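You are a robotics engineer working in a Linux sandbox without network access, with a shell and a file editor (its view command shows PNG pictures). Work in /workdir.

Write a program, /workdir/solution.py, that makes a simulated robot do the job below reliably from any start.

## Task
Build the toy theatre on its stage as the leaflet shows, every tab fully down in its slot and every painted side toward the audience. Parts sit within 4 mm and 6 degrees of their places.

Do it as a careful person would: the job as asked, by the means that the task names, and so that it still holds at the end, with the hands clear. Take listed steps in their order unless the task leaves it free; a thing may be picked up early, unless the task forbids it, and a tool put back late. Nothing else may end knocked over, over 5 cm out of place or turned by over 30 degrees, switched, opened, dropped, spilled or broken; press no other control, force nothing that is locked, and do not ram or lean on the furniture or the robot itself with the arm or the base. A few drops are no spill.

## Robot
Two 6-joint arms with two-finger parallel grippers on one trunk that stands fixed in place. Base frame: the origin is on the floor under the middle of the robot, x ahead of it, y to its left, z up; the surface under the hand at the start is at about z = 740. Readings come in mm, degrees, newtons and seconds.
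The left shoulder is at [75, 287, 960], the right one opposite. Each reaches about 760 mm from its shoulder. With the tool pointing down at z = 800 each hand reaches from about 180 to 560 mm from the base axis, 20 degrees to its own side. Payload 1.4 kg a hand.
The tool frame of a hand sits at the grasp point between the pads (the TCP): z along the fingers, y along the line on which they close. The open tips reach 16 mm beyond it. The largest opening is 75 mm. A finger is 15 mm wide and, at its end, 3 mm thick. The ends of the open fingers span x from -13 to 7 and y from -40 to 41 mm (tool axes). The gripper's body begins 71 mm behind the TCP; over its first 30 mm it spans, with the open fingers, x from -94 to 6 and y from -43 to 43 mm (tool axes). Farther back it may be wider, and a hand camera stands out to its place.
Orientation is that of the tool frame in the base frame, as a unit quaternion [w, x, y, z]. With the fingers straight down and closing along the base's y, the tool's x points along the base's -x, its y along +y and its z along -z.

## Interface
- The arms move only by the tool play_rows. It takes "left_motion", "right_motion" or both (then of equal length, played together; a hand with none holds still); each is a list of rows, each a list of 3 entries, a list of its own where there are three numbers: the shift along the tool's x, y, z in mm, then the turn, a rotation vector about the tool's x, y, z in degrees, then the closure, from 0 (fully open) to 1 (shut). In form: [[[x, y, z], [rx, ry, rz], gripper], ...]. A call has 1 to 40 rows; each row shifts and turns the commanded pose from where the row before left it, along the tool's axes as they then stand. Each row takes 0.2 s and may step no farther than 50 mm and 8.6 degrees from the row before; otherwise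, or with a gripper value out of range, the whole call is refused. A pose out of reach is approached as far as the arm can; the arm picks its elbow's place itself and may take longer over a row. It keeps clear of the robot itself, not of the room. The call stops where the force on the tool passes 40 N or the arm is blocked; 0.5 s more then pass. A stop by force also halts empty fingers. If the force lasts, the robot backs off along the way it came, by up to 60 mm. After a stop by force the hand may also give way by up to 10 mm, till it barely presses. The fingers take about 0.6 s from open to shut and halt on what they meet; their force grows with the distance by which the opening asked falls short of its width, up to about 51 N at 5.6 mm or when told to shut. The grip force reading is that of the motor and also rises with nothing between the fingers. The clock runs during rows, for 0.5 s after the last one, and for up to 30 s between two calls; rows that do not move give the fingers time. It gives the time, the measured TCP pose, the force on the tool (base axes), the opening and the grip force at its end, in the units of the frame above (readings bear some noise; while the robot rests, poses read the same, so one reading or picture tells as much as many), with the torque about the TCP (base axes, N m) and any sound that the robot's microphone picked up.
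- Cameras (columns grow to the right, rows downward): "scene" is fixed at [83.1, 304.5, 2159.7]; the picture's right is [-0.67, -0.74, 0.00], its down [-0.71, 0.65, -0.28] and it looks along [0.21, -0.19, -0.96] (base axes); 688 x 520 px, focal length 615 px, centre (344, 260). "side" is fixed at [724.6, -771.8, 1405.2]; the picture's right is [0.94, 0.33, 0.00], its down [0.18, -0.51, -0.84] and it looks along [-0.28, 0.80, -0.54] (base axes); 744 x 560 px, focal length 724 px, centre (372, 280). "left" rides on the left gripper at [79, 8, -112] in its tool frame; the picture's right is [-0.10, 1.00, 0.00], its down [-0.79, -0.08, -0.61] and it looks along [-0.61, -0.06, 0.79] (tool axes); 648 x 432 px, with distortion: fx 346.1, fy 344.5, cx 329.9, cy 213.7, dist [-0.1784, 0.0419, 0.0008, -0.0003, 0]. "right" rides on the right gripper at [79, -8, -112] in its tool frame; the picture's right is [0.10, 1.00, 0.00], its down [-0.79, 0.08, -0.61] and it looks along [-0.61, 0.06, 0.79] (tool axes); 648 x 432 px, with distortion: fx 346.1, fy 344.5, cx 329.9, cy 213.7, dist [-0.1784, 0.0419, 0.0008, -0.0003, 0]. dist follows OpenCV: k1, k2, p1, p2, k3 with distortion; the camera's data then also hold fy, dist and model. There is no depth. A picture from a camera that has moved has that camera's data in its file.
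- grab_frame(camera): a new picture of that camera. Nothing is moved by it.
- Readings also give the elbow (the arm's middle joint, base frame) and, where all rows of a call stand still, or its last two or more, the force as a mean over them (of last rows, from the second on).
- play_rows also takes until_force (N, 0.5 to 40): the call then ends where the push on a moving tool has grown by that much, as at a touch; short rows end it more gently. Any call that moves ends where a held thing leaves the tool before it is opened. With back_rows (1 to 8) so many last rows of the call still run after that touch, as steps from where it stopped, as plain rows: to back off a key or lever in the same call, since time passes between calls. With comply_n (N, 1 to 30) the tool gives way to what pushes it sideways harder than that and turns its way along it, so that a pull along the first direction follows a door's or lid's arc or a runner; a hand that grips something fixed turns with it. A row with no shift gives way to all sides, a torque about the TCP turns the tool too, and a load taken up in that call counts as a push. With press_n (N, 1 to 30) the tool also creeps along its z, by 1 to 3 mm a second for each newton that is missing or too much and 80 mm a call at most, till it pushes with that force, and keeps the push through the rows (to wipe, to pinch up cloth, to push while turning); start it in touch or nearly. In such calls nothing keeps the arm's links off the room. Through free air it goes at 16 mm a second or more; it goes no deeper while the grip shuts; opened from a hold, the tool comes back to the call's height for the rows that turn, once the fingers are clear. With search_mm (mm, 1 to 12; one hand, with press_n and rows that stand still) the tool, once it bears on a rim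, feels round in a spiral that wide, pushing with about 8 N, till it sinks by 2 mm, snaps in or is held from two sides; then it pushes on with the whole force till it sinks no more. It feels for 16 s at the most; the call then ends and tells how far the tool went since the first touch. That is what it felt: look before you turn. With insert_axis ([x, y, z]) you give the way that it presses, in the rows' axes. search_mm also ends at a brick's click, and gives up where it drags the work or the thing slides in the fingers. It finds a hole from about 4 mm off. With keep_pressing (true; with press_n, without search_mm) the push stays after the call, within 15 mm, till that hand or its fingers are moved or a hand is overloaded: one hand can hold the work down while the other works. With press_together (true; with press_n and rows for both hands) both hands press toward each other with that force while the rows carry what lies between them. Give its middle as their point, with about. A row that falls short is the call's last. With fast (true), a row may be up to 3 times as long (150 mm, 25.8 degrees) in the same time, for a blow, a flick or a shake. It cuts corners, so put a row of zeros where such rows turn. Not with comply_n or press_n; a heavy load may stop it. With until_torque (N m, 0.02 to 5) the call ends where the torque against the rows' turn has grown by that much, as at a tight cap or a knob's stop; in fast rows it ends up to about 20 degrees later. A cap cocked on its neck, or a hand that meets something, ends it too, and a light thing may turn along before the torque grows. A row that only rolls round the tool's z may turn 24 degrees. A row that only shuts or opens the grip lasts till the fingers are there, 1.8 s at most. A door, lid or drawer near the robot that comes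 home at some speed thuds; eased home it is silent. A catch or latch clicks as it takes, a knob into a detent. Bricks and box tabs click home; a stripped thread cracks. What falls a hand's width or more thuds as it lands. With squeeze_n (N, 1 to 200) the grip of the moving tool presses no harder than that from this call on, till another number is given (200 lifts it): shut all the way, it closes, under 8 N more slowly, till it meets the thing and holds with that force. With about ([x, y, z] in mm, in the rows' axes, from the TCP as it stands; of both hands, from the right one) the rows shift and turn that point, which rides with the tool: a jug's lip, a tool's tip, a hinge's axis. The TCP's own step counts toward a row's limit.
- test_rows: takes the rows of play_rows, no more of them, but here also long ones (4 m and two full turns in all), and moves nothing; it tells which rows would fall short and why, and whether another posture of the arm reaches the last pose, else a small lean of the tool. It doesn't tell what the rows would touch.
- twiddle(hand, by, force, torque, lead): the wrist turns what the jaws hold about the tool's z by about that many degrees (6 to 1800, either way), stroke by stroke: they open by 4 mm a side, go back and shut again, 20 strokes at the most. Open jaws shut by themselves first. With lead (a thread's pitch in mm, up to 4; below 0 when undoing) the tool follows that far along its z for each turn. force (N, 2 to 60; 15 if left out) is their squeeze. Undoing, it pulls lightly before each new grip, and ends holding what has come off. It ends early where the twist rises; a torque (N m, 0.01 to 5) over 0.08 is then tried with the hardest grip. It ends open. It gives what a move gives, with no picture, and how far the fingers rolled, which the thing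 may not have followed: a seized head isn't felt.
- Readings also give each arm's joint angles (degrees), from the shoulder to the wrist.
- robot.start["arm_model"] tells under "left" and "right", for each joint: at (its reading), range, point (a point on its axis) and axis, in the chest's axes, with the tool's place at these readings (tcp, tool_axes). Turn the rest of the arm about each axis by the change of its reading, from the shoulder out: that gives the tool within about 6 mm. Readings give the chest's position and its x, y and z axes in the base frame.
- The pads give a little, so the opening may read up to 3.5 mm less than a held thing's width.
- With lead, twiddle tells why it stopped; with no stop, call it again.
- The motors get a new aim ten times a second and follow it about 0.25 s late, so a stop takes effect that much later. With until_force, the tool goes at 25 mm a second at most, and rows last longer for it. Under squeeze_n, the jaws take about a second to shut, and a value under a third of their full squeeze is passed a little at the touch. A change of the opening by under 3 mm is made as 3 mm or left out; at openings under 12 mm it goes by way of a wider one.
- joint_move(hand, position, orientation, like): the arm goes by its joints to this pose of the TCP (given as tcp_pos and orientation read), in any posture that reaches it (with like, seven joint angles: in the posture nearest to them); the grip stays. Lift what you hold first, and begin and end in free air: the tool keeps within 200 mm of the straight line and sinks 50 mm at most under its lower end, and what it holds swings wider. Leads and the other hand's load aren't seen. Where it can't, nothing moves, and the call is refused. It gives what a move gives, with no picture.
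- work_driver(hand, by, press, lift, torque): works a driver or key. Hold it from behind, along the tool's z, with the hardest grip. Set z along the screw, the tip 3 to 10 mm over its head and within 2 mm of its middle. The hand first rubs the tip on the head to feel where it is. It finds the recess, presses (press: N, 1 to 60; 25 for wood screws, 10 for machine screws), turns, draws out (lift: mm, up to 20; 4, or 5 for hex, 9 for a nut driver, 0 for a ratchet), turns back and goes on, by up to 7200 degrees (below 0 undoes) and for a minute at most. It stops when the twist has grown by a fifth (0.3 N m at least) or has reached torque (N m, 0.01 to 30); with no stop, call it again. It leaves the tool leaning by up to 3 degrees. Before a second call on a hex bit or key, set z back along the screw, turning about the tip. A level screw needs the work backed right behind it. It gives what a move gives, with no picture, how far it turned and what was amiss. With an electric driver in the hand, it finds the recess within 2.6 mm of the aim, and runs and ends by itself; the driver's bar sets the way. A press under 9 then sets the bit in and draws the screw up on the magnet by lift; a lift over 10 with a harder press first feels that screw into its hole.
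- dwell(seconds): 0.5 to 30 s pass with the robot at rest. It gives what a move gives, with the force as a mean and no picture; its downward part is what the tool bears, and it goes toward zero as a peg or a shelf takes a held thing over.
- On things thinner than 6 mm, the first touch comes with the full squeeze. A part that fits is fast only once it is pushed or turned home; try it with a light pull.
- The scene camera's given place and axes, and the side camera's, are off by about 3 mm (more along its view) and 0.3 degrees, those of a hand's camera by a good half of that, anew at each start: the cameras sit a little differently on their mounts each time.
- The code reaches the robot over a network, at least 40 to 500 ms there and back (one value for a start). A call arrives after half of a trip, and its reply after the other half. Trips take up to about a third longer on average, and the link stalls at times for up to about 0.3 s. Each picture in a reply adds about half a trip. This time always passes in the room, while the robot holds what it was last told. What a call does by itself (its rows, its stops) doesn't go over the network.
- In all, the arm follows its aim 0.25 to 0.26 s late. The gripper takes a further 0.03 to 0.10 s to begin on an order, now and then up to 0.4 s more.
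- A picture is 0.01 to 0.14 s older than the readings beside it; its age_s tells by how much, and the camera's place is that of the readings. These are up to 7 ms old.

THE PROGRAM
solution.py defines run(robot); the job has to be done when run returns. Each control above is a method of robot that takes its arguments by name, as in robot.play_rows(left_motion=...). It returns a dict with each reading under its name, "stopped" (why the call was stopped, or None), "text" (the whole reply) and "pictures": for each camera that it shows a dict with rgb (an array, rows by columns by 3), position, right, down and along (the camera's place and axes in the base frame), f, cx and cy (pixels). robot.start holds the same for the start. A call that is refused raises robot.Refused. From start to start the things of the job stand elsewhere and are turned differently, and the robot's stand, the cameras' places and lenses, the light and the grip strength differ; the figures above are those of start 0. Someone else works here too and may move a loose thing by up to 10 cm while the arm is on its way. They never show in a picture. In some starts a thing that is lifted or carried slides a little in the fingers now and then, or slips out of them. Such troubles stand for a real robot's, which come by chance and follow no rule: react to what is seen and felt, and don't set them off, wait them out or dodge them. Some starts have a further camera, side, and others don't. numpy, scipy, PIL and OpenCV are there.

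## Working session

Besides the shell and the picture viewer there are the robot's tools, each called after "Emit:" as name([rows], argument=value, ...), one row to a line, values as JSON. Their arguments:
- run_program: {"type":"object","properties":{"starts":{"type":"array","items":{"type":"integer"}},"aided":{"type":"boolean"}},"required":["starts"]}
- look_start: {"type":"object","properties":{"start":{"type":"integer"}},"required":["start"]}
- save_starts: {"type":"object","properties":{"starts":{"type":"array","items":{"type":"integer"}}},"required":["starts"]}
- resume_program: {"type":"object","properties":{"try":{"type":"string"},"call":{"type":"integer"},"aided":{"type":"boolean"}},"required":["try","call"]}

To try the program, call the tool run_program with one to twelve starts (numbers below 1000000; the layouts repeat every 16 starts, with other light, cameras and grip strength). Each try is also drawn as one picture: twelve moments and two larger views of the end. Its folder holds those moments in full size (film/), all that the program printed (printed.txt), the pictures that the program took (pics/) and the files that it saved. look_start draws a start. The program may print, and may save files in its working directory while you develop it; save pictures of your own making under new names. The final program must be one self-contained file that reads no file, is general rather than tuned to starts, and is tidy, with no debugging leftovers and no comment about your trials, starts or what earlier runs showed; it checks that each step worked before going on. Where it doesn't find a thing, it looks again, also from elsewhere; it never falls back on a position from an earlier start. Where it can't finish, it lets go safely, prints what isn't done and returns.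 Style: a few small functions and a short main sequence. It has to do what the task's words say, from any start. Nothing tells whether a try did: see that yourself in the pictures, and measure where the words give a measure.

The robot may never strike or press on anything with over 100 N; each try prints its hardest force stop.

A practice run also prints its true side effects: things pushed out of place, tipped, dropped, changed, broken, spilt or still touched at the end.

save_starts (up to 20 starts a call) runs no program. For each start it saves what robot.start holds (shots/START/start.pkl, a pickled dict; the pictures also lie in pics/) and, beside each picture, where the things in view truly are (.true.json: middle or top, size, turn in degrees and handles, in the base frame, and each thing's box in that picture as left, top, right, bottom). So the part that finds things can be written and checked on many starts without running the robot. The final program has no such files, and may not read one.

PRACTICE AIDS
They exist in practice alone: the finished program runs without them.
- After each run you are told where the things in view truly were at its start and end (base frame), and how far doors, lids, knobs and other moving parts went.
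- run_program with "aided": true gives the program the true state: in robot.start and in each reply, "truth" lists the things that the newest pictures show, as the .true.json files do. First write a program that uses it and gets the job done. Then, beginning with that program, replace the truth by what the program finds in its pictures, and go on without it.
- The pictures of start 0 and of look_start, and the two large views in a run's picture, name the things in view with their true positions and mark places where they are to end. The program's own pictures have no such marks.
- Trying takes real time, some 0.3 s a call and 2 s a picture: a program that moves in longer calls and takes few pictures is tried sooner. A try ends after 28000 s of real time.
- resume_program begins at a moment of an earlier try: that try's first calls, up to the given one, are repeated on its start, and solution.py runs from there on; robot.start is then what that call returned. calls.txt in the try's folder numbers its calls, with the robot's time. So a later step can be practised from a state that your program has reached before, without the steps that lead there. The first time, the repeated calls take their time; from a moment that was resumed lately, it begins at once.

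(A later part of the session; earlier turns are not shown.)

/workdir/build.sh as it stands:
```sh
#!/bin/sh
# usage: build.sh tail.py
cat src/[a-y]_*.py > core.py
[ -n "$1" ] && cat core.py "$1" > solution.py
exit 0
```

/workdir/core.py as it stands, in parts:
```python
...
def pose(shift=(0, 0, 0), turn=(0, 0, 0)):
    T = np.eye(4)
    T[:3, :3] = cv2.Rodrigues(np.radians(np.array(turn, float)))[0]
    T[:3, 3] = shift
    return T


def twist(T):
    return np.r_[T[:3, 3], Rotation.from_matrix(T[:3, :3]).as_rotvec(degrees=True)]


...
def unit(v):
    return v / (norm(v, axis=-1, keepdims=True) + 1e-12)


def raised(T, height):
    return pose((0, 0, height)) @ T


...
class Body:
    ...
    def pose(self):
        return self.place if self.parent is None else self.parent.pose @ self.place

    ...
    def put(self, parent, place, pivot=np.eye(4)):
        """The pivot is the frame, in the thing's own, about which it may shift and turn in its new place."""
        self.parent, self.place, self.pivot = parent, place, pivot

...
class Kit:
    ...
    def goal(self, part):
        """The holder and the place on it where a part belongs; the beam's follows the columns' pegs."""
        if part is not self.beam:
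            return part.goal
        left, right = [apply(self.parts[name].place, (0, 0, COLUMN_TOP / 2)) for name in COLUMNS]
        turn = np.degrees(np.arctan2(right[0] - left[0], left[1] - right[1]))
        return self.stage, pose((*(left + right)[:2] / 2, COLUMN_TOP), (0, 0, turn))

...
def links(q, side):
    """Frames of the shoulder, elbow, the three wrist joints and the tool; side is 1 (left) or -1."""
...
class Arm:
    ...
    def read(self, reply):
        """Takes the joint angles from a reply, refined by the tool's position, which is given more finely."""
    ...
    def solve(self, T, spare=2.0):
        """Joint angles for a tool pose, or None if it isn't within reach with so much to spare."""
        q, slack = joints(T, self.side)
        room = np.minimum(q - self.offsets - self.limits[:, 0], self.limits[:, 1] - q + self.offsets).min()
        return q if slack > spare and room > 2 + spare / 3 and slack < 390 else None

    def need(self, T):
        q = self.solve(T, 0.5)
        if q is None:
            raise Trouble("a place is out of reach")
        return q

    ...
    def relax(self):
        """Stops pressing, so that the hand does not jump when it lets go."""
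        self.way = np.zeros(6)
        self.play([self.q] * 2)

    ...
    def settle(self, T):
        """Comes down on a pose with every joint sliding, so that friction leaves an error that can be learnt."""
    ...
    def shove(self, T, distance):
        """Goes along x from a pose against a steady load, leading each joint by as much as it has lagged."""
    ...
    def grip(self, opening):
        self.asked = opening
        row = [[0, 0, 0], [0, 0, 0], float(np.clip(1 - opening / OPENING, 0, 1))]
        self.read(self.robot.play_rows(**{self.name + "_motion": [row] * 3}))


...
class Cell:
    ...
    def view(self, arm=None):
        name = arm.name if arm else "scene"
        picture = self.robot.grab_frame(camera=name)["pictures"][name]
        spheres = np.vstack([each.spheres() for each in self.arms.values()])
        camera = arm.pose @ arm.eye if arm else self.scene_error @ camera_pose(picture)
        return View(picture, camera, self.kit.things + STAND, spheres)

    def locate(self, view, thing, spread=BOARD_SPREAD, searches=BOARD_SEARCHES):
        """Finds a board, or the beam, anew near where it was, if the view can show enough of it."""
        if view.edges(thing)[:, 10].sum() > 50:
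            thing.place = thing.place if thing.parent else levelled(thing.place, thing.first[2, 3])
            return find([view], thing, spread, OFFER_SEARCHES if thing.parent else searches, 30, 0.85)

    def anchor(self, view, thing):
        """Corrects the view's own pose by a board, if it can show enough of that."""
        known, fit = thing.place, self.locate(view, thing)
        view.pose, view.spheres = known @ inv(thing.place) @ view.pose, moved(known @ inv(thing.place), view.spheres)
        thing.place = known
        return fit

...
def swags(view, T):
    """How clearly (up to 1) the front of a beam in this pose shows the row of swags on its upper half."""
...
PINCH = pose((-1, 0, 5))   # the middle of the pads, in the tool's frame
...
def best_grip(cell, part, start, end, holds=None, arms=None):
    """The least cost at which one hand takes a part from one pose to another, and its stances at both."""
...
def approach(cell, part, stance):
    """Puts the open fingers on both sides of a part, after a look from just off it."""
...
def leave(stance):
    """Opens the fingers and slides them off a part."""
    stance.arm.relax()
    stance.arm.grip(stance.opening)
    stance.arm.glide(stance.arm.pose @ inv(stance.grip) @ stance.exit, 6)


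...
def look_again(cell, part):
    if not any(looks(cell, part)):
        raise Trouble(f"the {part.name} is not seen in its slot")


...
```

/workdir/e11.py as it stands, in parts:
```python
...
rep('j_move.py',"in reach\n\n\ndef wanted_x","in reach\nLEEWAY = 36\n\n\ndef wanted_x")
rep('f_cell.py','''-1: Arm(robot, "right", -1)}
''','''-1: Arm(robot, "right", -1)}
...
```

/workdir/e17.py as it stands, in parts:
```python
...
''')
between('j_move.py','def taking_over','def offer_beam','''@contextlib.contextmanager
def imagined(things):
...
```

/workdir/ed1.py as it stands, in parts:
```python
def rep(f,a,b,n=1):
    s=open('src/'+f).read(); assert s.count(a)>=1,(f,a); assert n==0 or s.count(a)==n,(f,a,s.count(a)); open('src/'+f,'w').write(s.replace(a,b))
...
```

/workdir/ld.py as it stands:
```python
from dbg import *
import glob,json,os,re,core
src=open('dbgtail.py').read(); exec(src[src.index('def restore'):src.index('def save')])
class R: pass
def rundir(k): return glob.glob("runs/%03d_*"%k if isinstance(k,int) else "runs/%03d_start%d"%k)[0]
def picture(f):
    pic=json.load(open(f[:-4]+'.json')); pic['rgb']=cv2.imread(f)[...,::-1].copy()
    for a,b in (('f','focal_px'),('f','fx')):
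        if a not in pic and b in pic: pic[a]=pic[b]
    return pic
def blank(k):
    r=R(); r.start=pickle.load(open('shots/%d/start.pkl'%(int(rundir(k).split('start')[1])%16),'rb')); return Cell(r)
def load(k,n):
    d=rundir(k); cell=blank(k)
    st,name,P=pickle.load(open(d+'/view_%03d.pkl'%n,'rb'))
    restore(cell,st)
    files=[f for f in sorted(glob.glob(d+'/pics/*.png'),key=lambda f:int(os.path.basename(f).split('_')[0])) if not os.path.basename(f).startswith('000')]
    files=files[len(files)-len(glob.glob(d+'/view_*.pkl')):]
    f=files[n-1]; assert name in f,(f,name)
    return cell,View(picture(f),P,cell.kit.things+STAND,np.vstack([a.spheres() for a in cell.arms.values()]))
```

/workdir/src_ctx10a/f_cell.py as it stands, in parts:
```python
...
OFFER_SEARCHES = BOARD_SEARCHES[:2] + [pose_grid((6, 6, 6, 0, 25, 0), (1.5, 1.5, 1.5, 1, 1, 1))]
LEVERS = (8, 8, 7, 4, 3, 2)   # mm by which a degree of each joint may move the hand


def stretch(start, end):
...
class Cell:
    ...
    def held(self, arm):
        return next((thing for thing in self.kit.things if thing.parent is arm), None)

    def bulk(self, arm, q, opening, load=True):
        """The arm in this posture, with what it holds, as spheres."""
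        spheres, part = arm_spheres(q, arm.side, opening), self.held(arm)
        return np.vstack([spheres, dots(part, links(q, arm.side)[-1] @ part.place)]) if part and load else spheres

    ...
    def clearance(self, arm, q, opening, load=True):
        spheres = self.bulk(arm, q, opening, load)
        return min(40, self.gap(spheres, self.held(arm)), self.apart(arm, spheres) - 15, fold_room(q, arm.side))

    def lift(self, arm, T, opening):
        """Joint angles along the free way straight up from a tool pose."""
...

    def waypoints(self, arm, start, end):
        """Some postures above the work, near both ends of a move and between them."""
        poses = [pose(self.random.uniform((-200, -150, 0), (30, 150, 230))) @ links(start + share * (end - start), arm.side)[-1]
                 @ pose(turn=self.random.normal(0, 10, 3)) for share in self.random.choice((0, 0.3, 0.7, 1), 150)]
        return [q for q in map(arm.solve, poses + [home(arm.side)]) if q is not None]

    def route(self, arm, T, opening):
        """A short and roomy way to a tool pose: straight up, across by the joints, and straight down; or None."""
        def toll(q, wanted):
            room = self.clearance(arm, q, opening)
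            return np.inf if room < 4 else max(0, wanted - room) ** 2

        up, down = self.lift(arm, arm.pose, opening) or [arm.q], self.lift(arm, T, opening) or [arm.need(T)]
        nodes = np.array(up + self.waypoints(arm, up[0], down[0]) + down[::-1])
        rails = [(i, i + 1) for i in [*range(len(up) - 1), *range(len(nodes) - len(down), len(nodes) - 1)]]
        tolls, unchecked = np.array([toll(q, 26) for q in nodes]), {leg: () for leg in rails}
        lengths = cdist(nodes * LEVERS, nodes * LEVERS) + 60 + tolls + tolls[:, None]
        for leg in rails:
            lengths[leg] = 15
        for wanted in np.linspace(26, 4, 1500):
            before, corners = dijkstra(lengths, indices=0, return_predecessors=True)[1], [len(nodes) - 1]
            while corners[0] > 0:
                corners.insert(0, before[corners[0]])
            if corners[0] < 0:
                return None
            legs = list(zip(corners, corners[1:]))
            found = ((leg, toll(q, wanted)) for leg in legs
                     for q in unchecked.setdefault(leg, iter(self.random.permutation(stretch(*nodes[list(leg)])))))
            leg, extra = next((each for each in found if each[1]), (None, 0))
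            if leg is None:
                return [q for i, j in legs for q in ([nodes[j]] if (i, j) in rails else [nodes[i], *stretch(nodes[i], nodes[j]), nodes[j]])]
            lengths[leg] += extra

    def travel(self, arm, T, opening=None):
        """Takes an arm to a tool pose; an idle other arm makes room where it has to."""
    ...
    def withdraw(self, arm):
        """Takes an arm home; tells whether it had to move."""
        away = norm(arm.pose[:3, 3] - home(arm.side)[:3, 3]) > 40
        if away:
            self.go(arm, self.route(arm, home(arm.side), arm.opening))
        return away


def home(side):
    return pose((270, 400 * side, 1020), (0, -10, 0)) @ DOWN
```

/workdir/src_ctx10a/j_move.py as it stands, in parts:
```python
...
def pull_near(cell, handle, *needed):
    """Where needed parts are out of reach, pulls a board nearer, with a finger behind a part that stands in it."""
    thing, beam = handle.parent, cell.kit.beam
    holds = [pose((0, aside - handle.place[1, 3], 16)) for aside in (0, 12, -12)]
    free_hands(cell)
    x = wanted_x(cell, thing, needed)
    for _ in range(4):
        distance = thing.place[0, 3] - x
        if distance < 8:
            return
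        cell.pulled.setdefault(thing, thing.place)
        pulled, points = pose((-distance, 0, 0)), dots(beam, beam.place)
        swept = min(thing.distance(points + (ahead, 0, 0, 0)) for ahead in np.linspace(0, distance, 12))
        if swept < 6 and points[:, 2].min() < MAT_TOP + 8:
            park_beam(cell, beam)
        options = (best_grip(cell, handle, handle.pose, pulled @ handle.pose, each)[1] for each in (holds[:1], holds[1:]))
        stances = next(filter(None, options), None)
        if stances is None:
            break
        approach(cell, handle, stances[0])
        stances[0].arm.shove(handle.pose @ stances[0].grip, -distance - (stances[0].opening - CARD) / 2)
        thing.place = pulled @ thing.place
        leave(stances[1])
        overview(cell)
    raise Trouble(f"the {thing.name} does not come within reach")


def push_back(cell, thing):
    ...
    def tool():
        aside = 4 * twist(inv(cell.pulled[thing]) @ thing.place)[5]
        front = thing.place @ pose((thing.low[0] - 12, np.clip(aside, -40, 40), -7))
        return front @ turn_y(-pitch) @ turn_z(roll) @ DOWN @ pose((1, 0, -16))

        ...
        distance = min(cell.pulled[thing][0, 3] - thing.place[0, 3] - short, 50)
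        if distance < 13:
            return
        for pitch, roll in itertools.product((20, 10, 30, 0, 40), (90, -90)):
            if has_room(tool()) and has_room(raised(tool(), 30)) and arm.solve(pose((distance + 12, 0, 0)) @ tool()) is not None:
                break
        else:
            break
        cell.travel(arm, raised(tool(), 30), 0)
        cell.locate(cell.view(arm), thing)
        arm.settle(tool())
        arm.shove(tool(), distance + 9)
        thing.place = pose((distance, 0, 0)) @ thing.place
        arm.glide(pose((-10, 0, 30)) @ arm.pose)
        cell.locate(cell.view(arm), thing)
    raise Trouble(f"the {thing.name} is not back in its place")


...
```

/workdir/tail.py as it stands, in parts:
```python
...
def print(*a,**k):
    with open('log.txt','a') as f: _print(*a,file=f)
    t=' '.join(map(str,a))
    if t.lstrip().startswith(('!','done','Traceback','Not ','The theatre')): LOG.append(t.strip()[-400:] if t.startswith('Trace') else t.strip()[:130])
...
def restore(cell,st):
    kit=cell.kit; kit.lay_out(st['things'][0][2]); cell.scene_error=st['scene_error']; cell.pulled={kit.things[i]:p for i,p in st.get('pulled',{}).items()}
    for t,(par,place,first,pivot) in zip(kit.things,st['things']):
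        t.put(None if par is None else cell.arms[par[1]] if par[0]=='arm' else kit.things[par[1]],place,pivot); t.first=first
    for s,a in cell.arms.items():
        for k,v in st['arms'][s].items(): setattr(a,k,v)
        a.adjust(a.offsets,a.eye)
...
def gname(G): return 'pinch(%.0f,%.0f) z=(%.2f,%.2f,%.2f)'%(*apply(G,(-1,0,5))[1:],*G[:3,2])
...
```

```bash
cd /workdir; python3 stats.py 34 2>&1 | tail -30; cat stats.py; grep -n -B130 -A25 "TROUBLE" runs/034_start126/log.txt | grep -v "loc v" | cut -c1-120
```

```text
import sys,glob,re,numpy as np
for d in sorted(glob.glob('runs/%s_*'%sys.argv[1])):
    print(d); cur=None; rows=[]
    L=open(d+'/log.txt').read().split('\n'); out=[]; first=False
    for l in L:
        if l.startswith('== '): cur=l[3:].split(' t')[0]
        if l.startswith('   insert'): out.append([cur,0,0,0,[]]); first=True
        if not out: continue
        if l.startswith('   released'): out[-1][4].append('R' if 'True' in l else 'R!'); out.append(['',0,0,0,[]])
        if l.strip().startswith('rub'): out[-1][2]+=1
        m=re.match(r'\s+fit v(\d+) (.*?) n(\d+) ([\d.]+) .*mv\[(.*)\]',l)
        if m and out[-1][0] and m[2][:4]==cur[:4]:
            v=np.array(m[5].split(),float); out[-1][1]+=1
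            if np.abs(v[:3]).max()>(5.5 if first else 3) or np.abs(v[3:]).max()>3: out[-1][4].append('v%s:%s(%.0f,%.0f,%.0f°)%s'%(m[1],'f' if first else '',v[1],v[2],v[3],m[4]))
            first=False
    print('  ',' | '.join('%s w%d r%d %s'%(o[0][:4] if ' ' not in o[0] else o[0][0]+o[0].split()[1][:3],o[1]-1,o[2],' '.join(x for x in o[4] if x!='R')) for o in out if o[0]))
292-     fit v95 pink hou n162 0.73 mv[ 0.2  0.1 -0.   0.   0.1  0.3]
293-       tab 0.86 h 15.2 [0.3 0.9 3.1 0.1 0.3 0.1]
294-       tab 2.40 h 11.9 [ 2.3 -0.7 -0.1 -0.1  0.1  0.2]
295-       rub 1.5
296-       tab 3.19 h 12.3 [ 3.1 -1.   0.3 -0.2 -0.6  0.2]
297-       rub 2.5
298-       tab 0.83 h 9.0 [-0.6 -0.8 -3.   0.1 -0.1  0.1]
299-       tab 0.87 h 8.3 [ 0.8 -0.  -3.7 -0.1 -0.2  0.1]
300-       tab 1.21 h 15.7 [ 1.2  0.2  3.6 -0.1 -0.2  0. ]
301-       tab 0.73 h 17.9 [ 0.7 -0.7  5.9 -0.1  0.  -0.1]
302-       tab 0.66 h 15.8 [ 0.6 -0.2  3.8 -0.1  0.1 -0.2]
305-     fit v97 pink hou n153 0.64 mv[ 0.2 -0.1 -0.3  0.5 -0.   0.3]
306-       tab 0.85 h 15.9 [-0.7 -0.9  3.8  0.4  0.  -0.3]
307-       tab 3.30 h 12.6 [-3.3  2.1  0.6  0.1  0.5  0.1]
308-       tab 2.45 h 18.9 [ 2.4 -1.4  6.8 -0.3 -0.4  0.2]
309-       tab 2.30 h 18.4 [-0.8 -2.3  6.4 -0.1  0.1  0. ]
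310-       tab 1.52 h 12.8 [-1.5  1.2  0.8  0.2  0.3  0.2]
311-       tab 2.33 h 12.9 [-2.3  0.2  0.8  0.1  0.2  0. ]
314-     fit v99 pink hou n158 0.70 mv[ 0.2  0.9 -0.9  0.1  0.1  0.3]
315-       tab 3.52 h 12.1 [-3.5  1.2  0.   0.3  0.3 -0.1]
316-       tab 1.65 h 18.4 [ 0.9 -1.6  6.3 -0.3 -0.2  0.1]
317-       tab 1.19 h 17.9 [ 0.3 -1.2  5.8 -0.2 -0.  -0. ]
318-       tab 1.96 h 14.6 [-1.9  0.9  2.5  0.3  0.2 -0.2]
319-       tab 1.19 h 18.4 [ 1.2 -0.8  6.4 -0.2 -0.2  0.1]
320-       tab 1.51 h 16.3 [ 1.5 -1.1  4.2 -0.3 -0.2 -0.1]
323-     fit v101 pink hou n169 0.70 mv[ 0.2 -1.   1.2 -0.2  0.1  0.3]
324-       tab 2.15 h 17.5 [ 2.1 -1.9  5.3 -0.5 -0.2 -0.1]
325-       tab 0.40 h 16.3 [ 0.4 -0.1  4.3  0.1 -0.2  0. ]
328-     fit v103 pink hou n161 0.69 mv[ 0.2 -1.5 -0.6 -1.4  0.   0.3]
329-       tab 2.26 h 16.3 [ 0.4 -2.3  3.9 -1.3 -0.3 -0.1]
330-       tab 2.96 h 8.9 [ 1.9 -3.  -3.6 -1.5 -0.6 -0.1]
331-       rub 1.5
332-       tab 3.21 h 8.9 [ 2.  -3.2 -3.6 -1.5 -0.7 -0.1]
333-       rub 2.5
334-       tab 3.46 h 9.1 [ 1.7 -3.4 -3.4 -1.6 -0.7  0. ]
335-       tab 2.76 h 8.6 [ 2.2 -2.8 -3.8 -1.4 -0.7  0. ]
336-       tab 0.24 h 14.6 [0.2 0.2 2.5 0.2 0.2 0.2]
339-     fit v105 pink hou n160 0.71 mv[0.1 1.5 0.8 1.1 0.2 0.4]
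340-       tab 3.17 h 15.2 [2.2 3.2 2.9 1.2 0.4 0.6]
341-       tab 1.00 h 17.1 [ 1.  -0.   5.  -0.1 -0.1  0. ]
342-       tab 1.35 h 14.4 [-1.3 -0.6  2.4  0.1 -0.  -0.2]
343-       tab 0.72 h 17.9 [ 0.2  0.7  5.8 -0.1 -0.  -0. ]
346-     fit v107 pink hou n146 0.67 mv[ 0.3  0.3 -0.2 -0.9 -0.   0.2]
347-       tab 1.66 h 18.4 [-1.5 -0.   6.  -1.  -0.3 -0.4]
348-       tab 1.83 h 13.8 [-1.8  0.5  1.8  0.   0.3 -0.1]
349-       tab 1.15 h 18.1 [ 1.1 -1.   6.1 -0.1 -0.2  0.1]
350-       tab 0.59 h 17.9 [ 0.5 -0.6  5.9  0.   0.1  0.1]
353-     fit v109 pink hou n166 0.73 mv[ 0.2 -0.3 -0.1  1.   0.   0.4]
354-       tab 2.76 h 18.0 [2.6 0.2 5.7 0.9 0.2 0.5]
355-       tab 1.08 h 16.3 [ 0.   1.1  4.3  0.1 -0.1  0.1]
358-     fit v111 pink hou n140 0.67 mv[ 0.2  0.1 -0.1  0.1  0.   0.3]
359-       tab 2.20 h 16.3 [-2.2  0.4  4.2  0.3 -0.1 -0.1]
360-       tab 1.22 h 7.5 [ 0.3 -1.2 -4.5  0.1 -0.3 -0.1]
361-       rub 1.5
362-       tab 0.93 h 7.3 [ 0.9 -0.8 -4.8  0.1 -0.6  0.1]
363-       rub 2.5
364-       tab 1.66 h 8.2 [ 0.1 -1.7 -3.9  0.3 -0.6  0.1]
365-       tab 1.19 h 7.2 [ 1.1 -1.  -4.9 -0.2 -0.4  0.2]
366-       tab 1.48 h 16.5 [ 1.4 -0.4  4.5 -0.  -0.  -0.1]
367-       tab 0.92 h 14.8 [-0.6  0.9  2.8  0.  -0.  -0.2]
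368-       tab 1.07 h 16.5 [-0.7 -1.1  4.4 -0.4 -0.1 -0.1]
369-       tab 0.63 h 16.7 [ 0.4 -0.6  4.7 -0.1 -0.2  0. ]
372-     fit v113 pink hou n148 0.66 mv[ 0.2 -0.   0.2 -0.1  0.1  0.3]
373-       tab 0.71 h 16.6 [ 0.7 -0.3  4.5 -0.2 -0.1  0.1]
374-       tab 1.44 h 10.3 [ 1.4 -1.  -1.8 -0.3 -0.1  0.1]
375-       rub 1.5
376-       tab 1.69 h 10.4 [ 1.6 -1.3 -1.7 -0.3 -0.5  0.2]
377-       rub 2.5
378-       tab 1.77 h 10.9 [ 0.6 -1.8 -1.2 -0.3 -0.2  0.2]
379-       tab 1.77 h 10.9 [ 0.6 -1.8 -1.2 -0.3 -0.2  0.2]
380-       tab 0.98 h 16.4 [-1.  -0.9  4.3 -0.   0.1  0.1]
381-       tab 0.92 h 16.8 [-0.  -0.9  4.8  0.1 -0.1 -0. ]
382-       tab 1.02 h 17.5 [-0.1 -1.   5.5 -0.  -0.1  0.1]
383-       tab 0.61 h 14.4 [ 0.6  0.2  2.3  0.  -0.1  0.1]
386-     fit v115 pink hou n159 0.72 mv[ 0.2  0.   0.2  0.1 -0.   0.3]
387-       tab 1.51 h 14.8 [ 1.5  0.4  2.8  0.1 -0.2  0.1]
388-       tab 4.13 h 12.5 [-4.1  0.7  0.4  0.4  0.6  0. ]
389-       tab 1.69 h 19.1 [ 1.7 -1.7  7.  -0.2 -0.1  0. ]
390-       tab 0.86 h 14.0 [ 0.8 -0.   2.  -0.   0.  -0.2]
391-       tab 1.45 h 12.3 [-1.4 -0.1  0.3  0.2  0.3  0.1]
392-       tab 0.40 h 14.7 [ 0.4  0.3  2.6  0.2 -0.1  0. ]
395-     fit v117 pink hou n156 0.70 mv[ 0.2  0.1 -0.  -0.   0.1  0.3]
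396-       tab 0.39 h 14.7 [ 0.3  0.4  2.7  0.1 -0.  -0.1]
397-       tab 1.45 h 12.3 [ 1.4 -0.5  0.3 -0.  -0.3 -0.1]
398-       rub 1.5
399-       tab 2.97 h 12.5 [ 0.  -3.   0.5 -0.1 -0.5 -0.1]
400-       rub 2.5
401-       tab 4.92 h 12.3 [-0.7 -4.9  0.2 -0.4 -0.1 -0.1]
402-       tab 4.92 h 12.3 [-0.7 -4.9  0.2 -0.4 -0.1 -0.1]
403-       tab 0.68 h 19.0 [-0.1 -0.7  7.   0.  -0.2  0.1]
406-     fit v119 pink hou n162 0.67 mv[ 0.2  0.  -0.2  0.   0.1  0.3]
407-       tab 1.62 h 18.9 [-1.6 -1.3  6.9  0.  -0.2  0.1]
408-       tab 1.19 h 18.7 [0.6 1.2 6.7 0.  0.1 0.1]
409-       tab 0.74 h 16.1 [ 0.  -0.7  4.1 -0.1  0.1 -0. ]
412-     fit v121 pink hou n159 0.70 mv[ 0.2 -0.3 -0.2  0.4  0.   0.4]
413-       tab 0.85 h 15.8 [ 0.3 -0.8  3.7  0.4  0.  -0. ]
414-       tab 0.81 h 11.8 [ 0.3 -0.8 -0.3  0.3  0.   0.1]
415-       rub 1.5
416-       tab 1.65 h 11.9 [ 0.5 -1.7 -0.3  0.5 -0.4  0. ]
417-       rub 2.5
418-       tab 5.80 h 12.0 [-0.4 -5.8  0.   0.1 -0.4 -0.1]
419-       tab 5.80 h 12.0 [-0.4 -5.8  0.   0.1 -0.4 -0.1]
420:   !TROUBLE it does not go into its place t1060 c401 p121 r1243 ['build', 'attempt', 'set_part', 'carry', 'insert']
421-set_part pink house: it does not go into its place
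422-       grip 0 2.0
426-       spot [-148.  -64.  -22.    0.   -0.    3.]
427-== pink house t1077 c405 p122 r1262
428-   insert t1077 c405 p122 r1263 stage [ 58. -84.   0.]
429-       post 0.95
432-     fit v124 pink hou n154 0.78 mv[ 0.2 -0.2  0.2 -1.5  0.   0.2]
433-       tab 1.30 h 15.7 [-0.9 -1.3  3.7 -0.1 -0.1 -0.3]
434-       tab 1.66 h 13.6 [-1.6  0.7  1.6  0.   0.2  0. ]
435-       tab 0.45 h 15.3 [-0.4  0.2  3.3 -0.1  0.1 -0.1]
438-     fit v126 pink hou n137 0.85 mv[ 0.2  0.1 -0.5 -0.5 -0.1  0.1]
439-       tab 0.81 h 15.0 [ 0.4  0.8  2.8 -0.6  0.  -0.2]
440-       tab 1.15 h 17.0 [ 1.1 -1.   4.9 -0.2 -0.2 -0.1]
441-       tab 1.63 h 15.1 [ 1.3 -1.6  3.1 -0.   0.1 -0.1]
442-       tab 1.21 h 8.0 [ 0.3  1.2 -4.   0.2  0.3  0. ]
443-       tab 0.50 h 15.6 [-0.2  0.5  3.6 -0.   0.  -0.2]
```

```bash
cd /workdir; python3 stats.py 034; grep -h "released backdrop" runs/0{22,26,33,34}_*/log.txt; cat t90.py | tail -15
```

```text
runs/034_start116
   brid w2 r0  | gond w2 r2  | wave w2 r0  | harl w2 r2  | lady w2 r0  | clow w2 r0  | doct w2 r0  | phou w2 r0 v72:(-0,-1,-0°)0.79 | ohou w2 r0  | back w2 r2  | lcur w2 r0  | rcur w4 r0  | lcol w3 r0  | rcol w5 r0 v120:(-2,1,-2°)0.55 | beam w2 r0  | cres w3 r0 
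runs/034_start117
   brid w7 r8  | gond w2 r2  | wave w2 r1  | harl w2 r0  | lady w2 r0  | clow w3 r0 v69:f(2,1,3°)0.76 | doct w2 r0  | phou w3 r0  | ohou w3 r1  | back w3 r1 v103:f(-10,-3,1°)0.82 | lcur w4 r0  | rcur w2 r0  | lcol w3 r0  | rcol w2 r0  | beam w3 r0  | cres w2 r0 
runs/034_start119
   brid w2 r0  | gond w2 r0  | wave w2 r2  | harl w4 r4  | lady w2 r2 v58:f(2,-0,4°)0.69 | clow w2 r0  | doct w3 r2 v76:(0,-0,3°)0.63 | phou w2 r0  | ohou w3 r1  | back w3 r1 v97:f(-2,-7,0°)0.91 | lcur w5 r2 R! | lcur w3 r0  | rcur w2 r0  | lcol w3 r0 v135:f(-3,9,-1°)0.81 | rcol w2 r0  | beam w-1 r0  | beam w-1 r0  | beam w-1 r0 
runs/034_start121
   brid w3 r1 v24:(-0,-8,-1°)0.85 | gond w2 r2  | wave w2 r2 v38:f(-0,-4,5°)0.88 | harl w2 r0  | lady w2 r0  | clow w3 r0 v63:(-1,-0,6°)0.64 v65:(1,-0,-6°)0.83 | doct w2 r0  | phou w3 r0 v77:f(0,-7,3°)0.76 | ohou w4 r1  | back w2 r1 v101:(1,-0,0°)0.87 | lcur w2 r0  | rcur w2 r0 v111:f(1,-6,-1°)0.82 | lcol w3 r1  | rcol w2 r0  | beam w3 r1  | cres w2 r0 
runs/034_start122
   brid w2 r0  | gond w3 r1  | wave w2 r0  | harl w2 r0  | lady w3 r0 v61:(1,0,4°)0.89 | clow w2 r0  | doct w4 r1  | phou w2 r0  | ohou w4 r1  | back w2 r0 v108:(0,0,0°)0.95 R! | lcur w3 r2  | rcur w5 r1 v123:(-0,-3,0°)0.75 | lcol w2 r0  | rcol w2 r0  | beam w3 r0  | cres w2 r0 
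runs/034_start124
   brid w2 r1  | gond w2 r1  | wave w2 r0 
runs/034_start125
   brid w2 r1  | gond w2 r1  | wave w4 r0  | harl w2 r0  | lady w2 r0  | clow w2 r1  | doct w2 r0  | phou w2 r0  | ohou w2 r1  | back w2 r1 v89:(-0,-4,-0°)0.93 | lcur w2 r1 v98:(0,3,-1°)0.78 | rcur w2 r0  | lcol w3 r1  | rcol w2 r0  | beam w3 r0  | cres w2 r0 
runs/034_start126
   brid w4 r0  | gond w2 r1  | wave w2 r0  | harl w2 r0  | lady w2 r0  | clow w2 r0 v59:f(1,2,4°)0.78 | doct w2 r1  | phou w24 r16  | phou w3 r1 v130:(-0,-1,0°)0.79 | ohou w2 r1  | back w2 r1 v144:(-0,0,-0°)0.91 | lcur w3 r0  | rcur w2 r0  | lcol w2 r1  | rcol w7 r4 v172:(3,4,1°)0.65 v174:(-1,-3,-1°)0.68 v176:(3,2,1°)0.60 v178:(-1,-4,-0°)0.65 v180:(3,4,1°)0.66 | beam w3 r0  | cres w4 r0 
   released backdrop True [ 0.4 -0.1  0.4 -0.1  3.1 -0.1]
   released backdrop True [ 0.2  0.2 -0.3  0.  -0.1 -0.2]
   released backdrop True [-1.6 -0.7  0.2  0.1  3.2  0.2]
   released backdrop True [ 0.4  0.3 -0.1 -0.  -0.2  0. ]
   released backdrop True [-0.6  0.5  0.1 -0.1  0.3  0.7]
   released backdrop True [ 0.2 -0.1  0.3 -0.1 -0.1 -0.1]
   released backdrop True [ 0.1 -0.4  0.3 -0.1 -0.1 -0.1]
   released backdrop True [ 0.3 -0.4  0.4 -0.   2.5 -0.1]
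   released backdrop True [ 0.1 -0.1  0.3 -0.  -0.1  0. ]
   released backdrop True [ 0.2  0.3  0.  -0.1  0.   0.1]
   released backdrop True [ 0.6  1.3 -0.4  0.2  0.3  0.3]
   released backdrop True [ 0.1  0.1 -0.5  0.1  0.2 -0.2]
   released backdrop True [ 0.3  0.3  0.2  0.   2.3 -0.1]
   released backdrop True [0.2 0.1 0.4 0.  0.  0.1]
   released backdrop True [ 0.5 -0.1 -0.1 -0.1 -0.2  0. ]
   released backdrop True [-0.   0.1  0.3 -0.1 -1.4  0.2]
   released backdrop True [ 0.2  0.3  0.4 -0.   0.   0.1]
   released backdrop True [ 0.4 -0.3  0.2  0.   3.2 -0.2]
   released backdrop False [0. 0. 0. 0. 0. 0.]
   released backdrop True [-0.1  0.1  0.3 -0.1 -3.3 -0. ]
   released backdrop True [-0.2 -0.1 -0.3 -0.1  2.  -0.1]
   released backdrop False [0. 0. 0. 0. 0. 0.]
   released backdrop True [ 0.5 -0.   0.3  0.1  2.9  0.1]
   released backdrop True [-0.4  1.4  0.4  0.4  1.7  0.2]
   released backdrop True [ 0.1 -0.1  0.1 -0.1  2.6  0. ]
   released backdrop True [-0.   0.7 -0.   0.1 -3.4  0. ]
   released backdrop False [0. 0. 0. 0. 0. 0.]
   released backdrop True [1.3 1.  0.4 0.5 0.3 0. ]
   released backdrop True [-0.6 -0.2  0.  -0.3  3.9 -0.1]
from ld import *
for k,n,x in pickle.load(open('faces2.pkl','rb')):
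    cell,v=load(k,n); kit=cell.kit; b=kit.beam; kit.lay_beam(kit.stage.first@pose(x[:3],x[3:]))
    try: cell.locate(v,b)
    except Trouble: continue
    for S in (b.place,b.place@turn_z(180)):
        if -unit(apply(inv(S),v.pose[:3,3])-(-11,0,12))[0]>0.25:
            print('%d/%d %.2f %.2f'%(k[1],n,swags(v,S),swags(v,S@b.middle@turn_x(180)@inv(b.middle))),end=' | ')
print()
import re
for d in sorted(glob.glob('runs/026_*')+glob.glob('runs/033_*')):
    k=(int(d[5:8]),int(d.split('start')[1])); m=re.findall(r'fit v(\d+) crest',open(d+'/log.txt').read())
    if m:
        cell,v=load(k,int(m[0])); cell.anchor(v,cell.kit.stage); print(k[1],'%.2f'%swags(v,cell.kit.beam.pose),end=' | ')
```

```bash
cd /workdir; cat > facing.py <<'E'
from ld import *
import re,sys
for d in sorted(glob.glob('runs/%s_*'%sys.argv[1])):
    k=(int(d[5:8]),int(d.split('start')[1])); m=re.findall(r'fit v(\d+) crest',open(d+'/log.txt').read())
    if m:
        cell,v=load(k,int(m[0])); cell.anchor(v,cell.kit.stage); print(k[1],'%.2f'%swags(v,cell.kit.beam.pose),end=' | ')
E
python3 facing.py 034; python3 - <<'E'
import cv2,numpy as np
im=cv2.imread('/workdir/runs/034_start126/film.png'); print(im.shape)
E
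```

```text
116 0.99 | 117 0.95 | 121 0.93 | 122 0.97 | 125 0.96 | 126 0.83 | (1000, 1280, 3)
```

View /workdir/runs/034_start126/film.png

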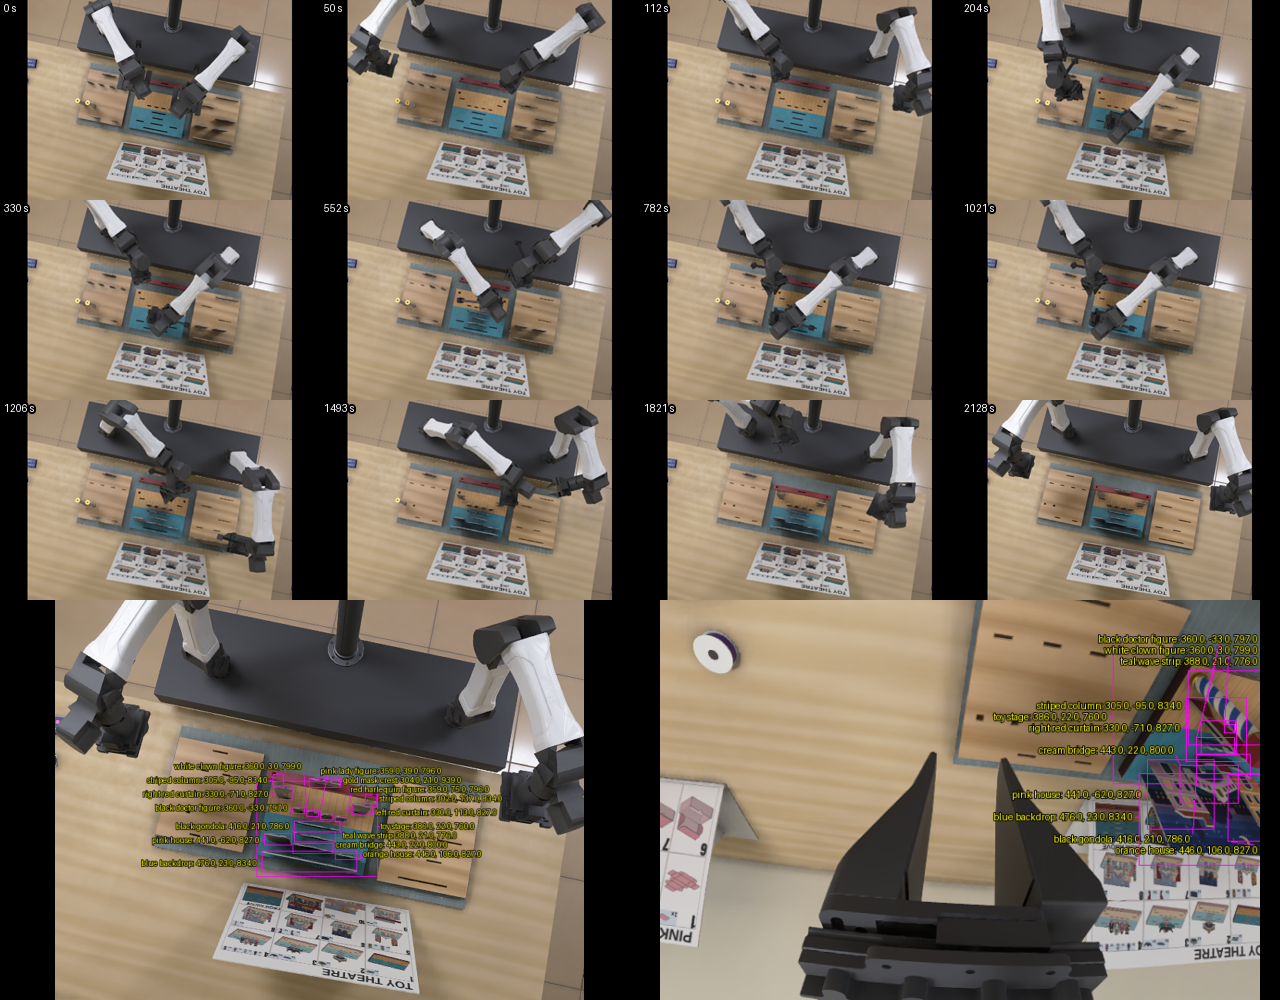

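```bash
cd /workdir; cat mk.py tail1.py ed1.py; python3 - <<'E'
exec(open('ed1.py').read())
E
```

```text
"""mk.py tail [state.pkl]: builds solution.py, with a saved state embedded for resume_program"""
import sys,base64,subprocess
s=open('dbgtail.py').read()
if len(sys.argv)>2:
    s+='STATE=%r\n'%base64.b64encode(open(sys.argv[2],'rb').read()).decode()
    s+='''def resumed(robot):
    st=pickle.loads(base64.b64decode(STATE)); r=Counter(robot,st['call']); r.start=dict(robot.start); r.start.update(START)
    r.start['pictures']={k:dict(v,rgb=np.zeros((432,648,3),'u1')) for k,v in START['pictures'].items()}
    cell=Cell(r); restore(cell,st); D['cell']=cell; return cell
'''
    import pickle,json,glob,os,numpy as np
    d=os.path.dirname(sys.argv[2]); st=pickle.load(open('shots/%d/start.pkl'%(int(d.split('start')[1])%16),'rb'))
    keep={k:v for k,v in st.items() if k.startswith(('left_','right_','arm_model'))}
    keep['pictures']={n:{k:v for k,v in st['pictures'][n].items() if k!='rgb'} for n in ('left','right')}
    s+='START=pickle.loads(base64.b64decode(%r))\n'%base64.b64encode(pickle.dumps(keep)).decode()
open('tail.py','w').write(s+open(sys.argv[1]).read()); subprocess.run(['./build.sh','tail.py'])
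def main(robot):
    cell=resumed(robot); kit=cell.kit
    for b in kit.boards:
        if b.first[0,3]-b.place[0,3]>20: cell.pulled[b]=b.first
    del STEPS[:17]
    globals()['Cell']=lambda r:cell; globals()['survey']=lambda c:None
    _run(cell.robot)
def rep(f,a,b,n=1):
    s=open('src/'+f).read(); assert s.count(a)>=1,(f,a); assert n==0 or s.count(a)==n,(f,a,s.count(a)); open('src/'+f,'w').write(s.replace(a,b))
def between(f,a,b,new):
    s=open('src/'+f).read(); i=s.index(a); j=s.index(b,i) if b else len(s); open('src/'+f,'w').write(s[:i]+new+s[j:])
```

```bash
cd /workdir; python3 - <<'E'
exec(open('ed1.py').read())
rep('f_cell.py','''LEVERS = (8, 8, 7, 4, 3, 2)   # mm by which a degree of each joint may move the hand
''','''LEVERS = (8, 8, 7, 4, 3, 2)   # mm by which a degree of each joint may move the hand
DIRECTIONS = unit(np.array([way for way in itertools.product((-1, 0, 1), repeat=3) if any(way)]))
''')
rep('f_cell.py','''    def waypoints(self''','''    def escape(self, arm, opening):
        """Joint angles along which a hemmed-in arm gains room step by step, without coming too near a thing."""
        def gap(q):
            return self.gap(self.bulk(arm, q, opening), self.held(arm))

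        way, least = [arm.q], min(gap(arm.q), 5)
        for _ in range(12):
            T = links(way[-1], arm.side)[-1]
            steps = [q for q in (arm.solve(pose(7 * each) @ T) for each in DIRECTIONS) if q is not None and gap(q) >= least]
            way.append(max(way[-1:] + steps, key=lambda q: self.clearance(arm, q, opening)))
        return way

    def waypoints(self''')
rep('f_cell.py','''    def route(self, arm, T, opening):
        """A short and roomy way to a tool pose: straight up, across by the joints, and straight down; or None."""
''','''    def route(self, arm, T, opening):
        """A way to a tool pose: straight up or else out of a narrow place, across by the joints, and down; or None."""
        up, down = self.lift(arm, arm.pose, opening) or [arm.q], self.lift(arm, T, opening) or [arm.need(T)]
        return self.connect(arm, up, down, opening) or self.connect(arm, self.escape(arm, opening), down, opening)

    def connect(self, arm, up, down, opening):
        """A short and roomy way that begins along one run of postures and ends back along another; or None."""
''')
rep('f_cell.py','''        up, down = self.lift(arm, arm.pose, opening) or [arm.q], self.lift(arm, T, opening) or [arm.need(T)]
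        nodes = ''','''        nodes = ''')
rep('j_move.py','''        approach(cell, handle, stances[0])
        stances[0].arm.shove(''','''        arm = stances[0].arm
        cell.withdraw(cell.arms[-arm.side])
        approach(cell, handle, stances[0])
        arm.shove(''')
rep('j_move.py','''        cell.travel(arm, raised(tool(), 30), 0)
''','''        cell.withdraw(cell.arms[-arm.side])
        cell.travel(arm, raised(tool(), 30), 0)
''')
E
./build.sh; cat > t92.py <<'E'
from ld import *
for k,f,side in (((34,124),'st_261_end.pkl',None),((34,119),'st_621_beam.pkl',-1)):
    cell=blank(k); restore(cell,pickle.load(open(rundir(k)+'/'+f,'rb')))
    for s,arm in cell.arms.items():
        t=time.time(); w=cell.escape(arm,arm.opening); print(arm.name,[round(float(cell.clearance(arm,q,arm.opening))) for q in w],(links(w[-1],s)[-1]-arm.pose)[:3,3].round(),time.time()-t)
        r=cell.route(arm,home(s),arm.opening); print(r and [round(float(cell.clearance(arm,q,arm.opening))) for q in r],time.time()-t)
E
python3 t92.py
```

```text
left [-20, -13, -7, -2, 3, 7, 9, 12, 16, 20, 25, 31, 34] [45. 47. 35.] 0.9848120212554932
[-13, -7, -2, 3, 7, 9, 12, 16, 20, 25, 25, 26, 26, 27, 30, 35, 40, 40, 40, 40, 40, 40, 40, 40, 40, 40, 40, 40, 40, 40, 40, 40, 40, 40, 40, 40, 40, 40, 40, 40, 40, 40, 40, 40, 40, 40, 40, 40, 40, 40, 40, 40, 40, 40, 40, 40, 40, 40, 40, 40, 40, 40, 40, 40, 40, 40, 40, 40] 2.82258677482605
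right [-20, -13, -7, -2, 3, 7, 12, 18, 23, 28, 34, 40, 40] [-49. -42. -10.] 1.0141758918762207
[-13, -7, -2, 3, 7, 12, 18, 23, 28, 34, 40, 40, 36, 33, 29, 26, 25, 24, 24, 26, 29, 32, 36, 40, 40, 40, 40, 40, 40, 40, 40, 40, 40, 40, 40, 37, 31, 26, 23, 22, 24, 25, 27, 30, 34, 35, 37, 40, 40, 40, 40, 40, 40, 40, 40, 40, 40, 40, 40, 40, 40, 40, 40, 40, 40, 40, 40, 40, 40, 40, 40, 40, 40, 40, 40, 40, 40, 40, 40, 40, 40, 40, 40, 40] 2.95068621635437
left [3, 9, 14, 19, 24, 29, 34, 39, 40, 40, 40, 40, 40] [-30.  32. -17.] 1.1475722789764404
[8, 3, -6, -11, -5, -5, 2, 7, 7, 14, 19, 26, 32, 39, 40, 40, 40, 40, 40, 40, 40, 40, 40, 40, 40, 40, 40, 40, 40, 40, 40, 40, 40, 40, 40, 40, 40, 40, 40, 40, 40, 40, 40, 40, 40, 40, 40, 40, 40, 40, 40, 40, 40, 40, 40, 40, 40, 40, 40, 40, 40, 40, 40, 40, 40, 40, 40, 40] 2.7474634647369385
right [3, 9, 14, 19, 24, 29, 34, 39, 40, 40, 40, 40, 40] [ 20. -37.  12.] 1.0183196067810059
[9, 14, 19, 24, 24, 24, 26, 29, 34, 39, 40, 40, 40, 40, 40, 40, 40, 40, 40, 40, 40, 40, 40, 40, 40, 40, 40, 40, 40, 40, 40, 40, 40, 40, 40, 40, 40, 40, 40, 40, 40, 40, 40, 40, 40, 40, 40, 40, 40, 40, 40, 40, 40, 40] 2.5029380321502686
```

```bash
cd /workdir; cat > tail4.py <<'E'
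def main(robot):
    cell=resumed(robot); kit=cell.kit; part=kit.parts['backdrop']
    def truth(tag):
        cell.view(); t={x['name']:x for x in cell.robot.last['truth']} if isinstance(cell.robot.last['truth'],list) else cell.robot.last['truth']
        print('TRUTH',tag,[v for k,v in t.items() if 'backdrop' in k or 'stage' in k])
    def err(arm): return (inv(part.pose)@arm.pose@PINCH)[0,3]
    def cycle(aside,width,relax):
        part.put(*part.goal); st=best_grip(cell,part,part.pose,part.pose)[1][0]; arm=st.arm
        approach(cell,part,st); print('  after approach',err(arm),arm.name,gname(st.grip))
        cell.locate(cell.view(arm),part.base); print('  relocated',err(arm))
        for _ in range(8):
            arm.settle(part.pose@pose((aside,0,0))@st.grip); print('   settle',err(arm))
            if abs(err(arm)-aside)<0.6: break
        arm.grip(width); print('  closed',err(arm)); cell.locate(cell.view(arm),part.base); print('  relocated',err(arm))
        if relax: arm.relax(); print('  relaxed',err(arm))
        arm.grip(st.opening); print('  opened',err(arm))
        leave(st); look_again(cell,part); print('RESULT aside',aside,width,relax,twist(inv(part.goal[1])@part.place))
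        truth('')
    truth('start')
    for a in [(0,4.5,0),(-6,4.5,0),(0,4.5,0),(6,4.5,0),(0,4.5,1),(-6,4.5,0),(0,4.5,1)]:
        cycle(*a)
E
python3 mk.py tail4.py runs/034_start126/st_695_straighten.pkl; ls runs/034_start126 | grep straigh
```

```text
st_695_straighten.pkl
```

Emit:
resume_program(try="034_start126", call=695, aided=true)

```text
start 126: the program ran to its end; ended at 2240 s after 131 calls; force stops 0; side effects: none; picture: runs/035_start126/film.png
truly, at the start (base frame, mm): toy stage middle [386.0, 22.0, 760.0], turned -89.0 degrees; cream bridge middle [356.0, 354.0, 795.0], turned -89.0 degrees; black gondola middle [302.0, 251.0, 781.0], turned -89.0 degrees; teal wave strip middle [246.0, 344.0, 771.0], turned -89.0 degrees; red harlequin figure middle [310.0, -289.0, 791.0], turned -89.0 degrees; pink lady figure middle [311.0, -345.0, 791.0], turned -89.0 degrees; white clown figure middle [308.0, -177.0, 794.0], turned -89.0 degrees; black doctor figure middle [309.0, -233.0, 792.0], turned -89.0 degrees; orange house middle [413.0, 235.0, 822.0], turned -89.0 degrees; pink house middle [411.0, 325.0, 822.0], turned -89.0 degrees; blue backdrop middle [468.0, 306.0, 829.0], turned -89.0 degrees; left red curtain middle [473.0, -188.0, 822.0], turned -89.0 degrees; right red curtain middle [475.0, -268.0, 822.0], turned -89.0 degrees; gold mask crest middle [254.0, -261.0, 784.0], turned -89.0 degrees; striped column middle [420.0, -304.0, 829.0], turned -89.0 degrees; striped column middle [421.0, -351.0, 829.0], turned -89.0 degrees
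truly, at the end (base frame, mm): toy stage middle [386.0, 22.0, 760.0], turned -89.0 degrees; cream bridge middle [443.0, 22.0, 800.0], turned -89.0 degrees; black gondola middle [416.0, 21.0, 786.0], turned -89.0 degrees; teal wave strip middle [388.0, 21.0, 776.0], turned -89.0 degrees; red harlequin figure middle [359.0, 75.0, 796.0], turned -89.0 degrees; pink lady figure middle [359.0, 39.0, 796.0], turned -89.0 degrees; white clown figure middle [360.0, 3.0, 799.0], turned -89.0 degrees; black doctor figure middle [360.0, -33.0, 797.0], turned -89.0 degrees; orange house middle [446.0, 106.0, 827.0], turned -89.0 degrees; pink house middle [441.0, -62.0, 827.0], turned -89.0 degrees; blue backdrop middle [468.0, 23.0, 834.0], turned -89.0 degrees; left red curtain middle [330.0, 113.0, 827.0], turned -89.0 degrees; right red curtain middle [330.0, -71.0, 827.0], turned -89.0 degrees; gold mask crest middle [304.0, 21.0, 939.0], turned -89.0 degrees; striped column middle [302.0, 137.0, 834.0], turned -89.0 degrees; striped column middle [305.0, -95.0, 834.0], turned -90.0 degrees
done t2239 c826 p36 r1827
```

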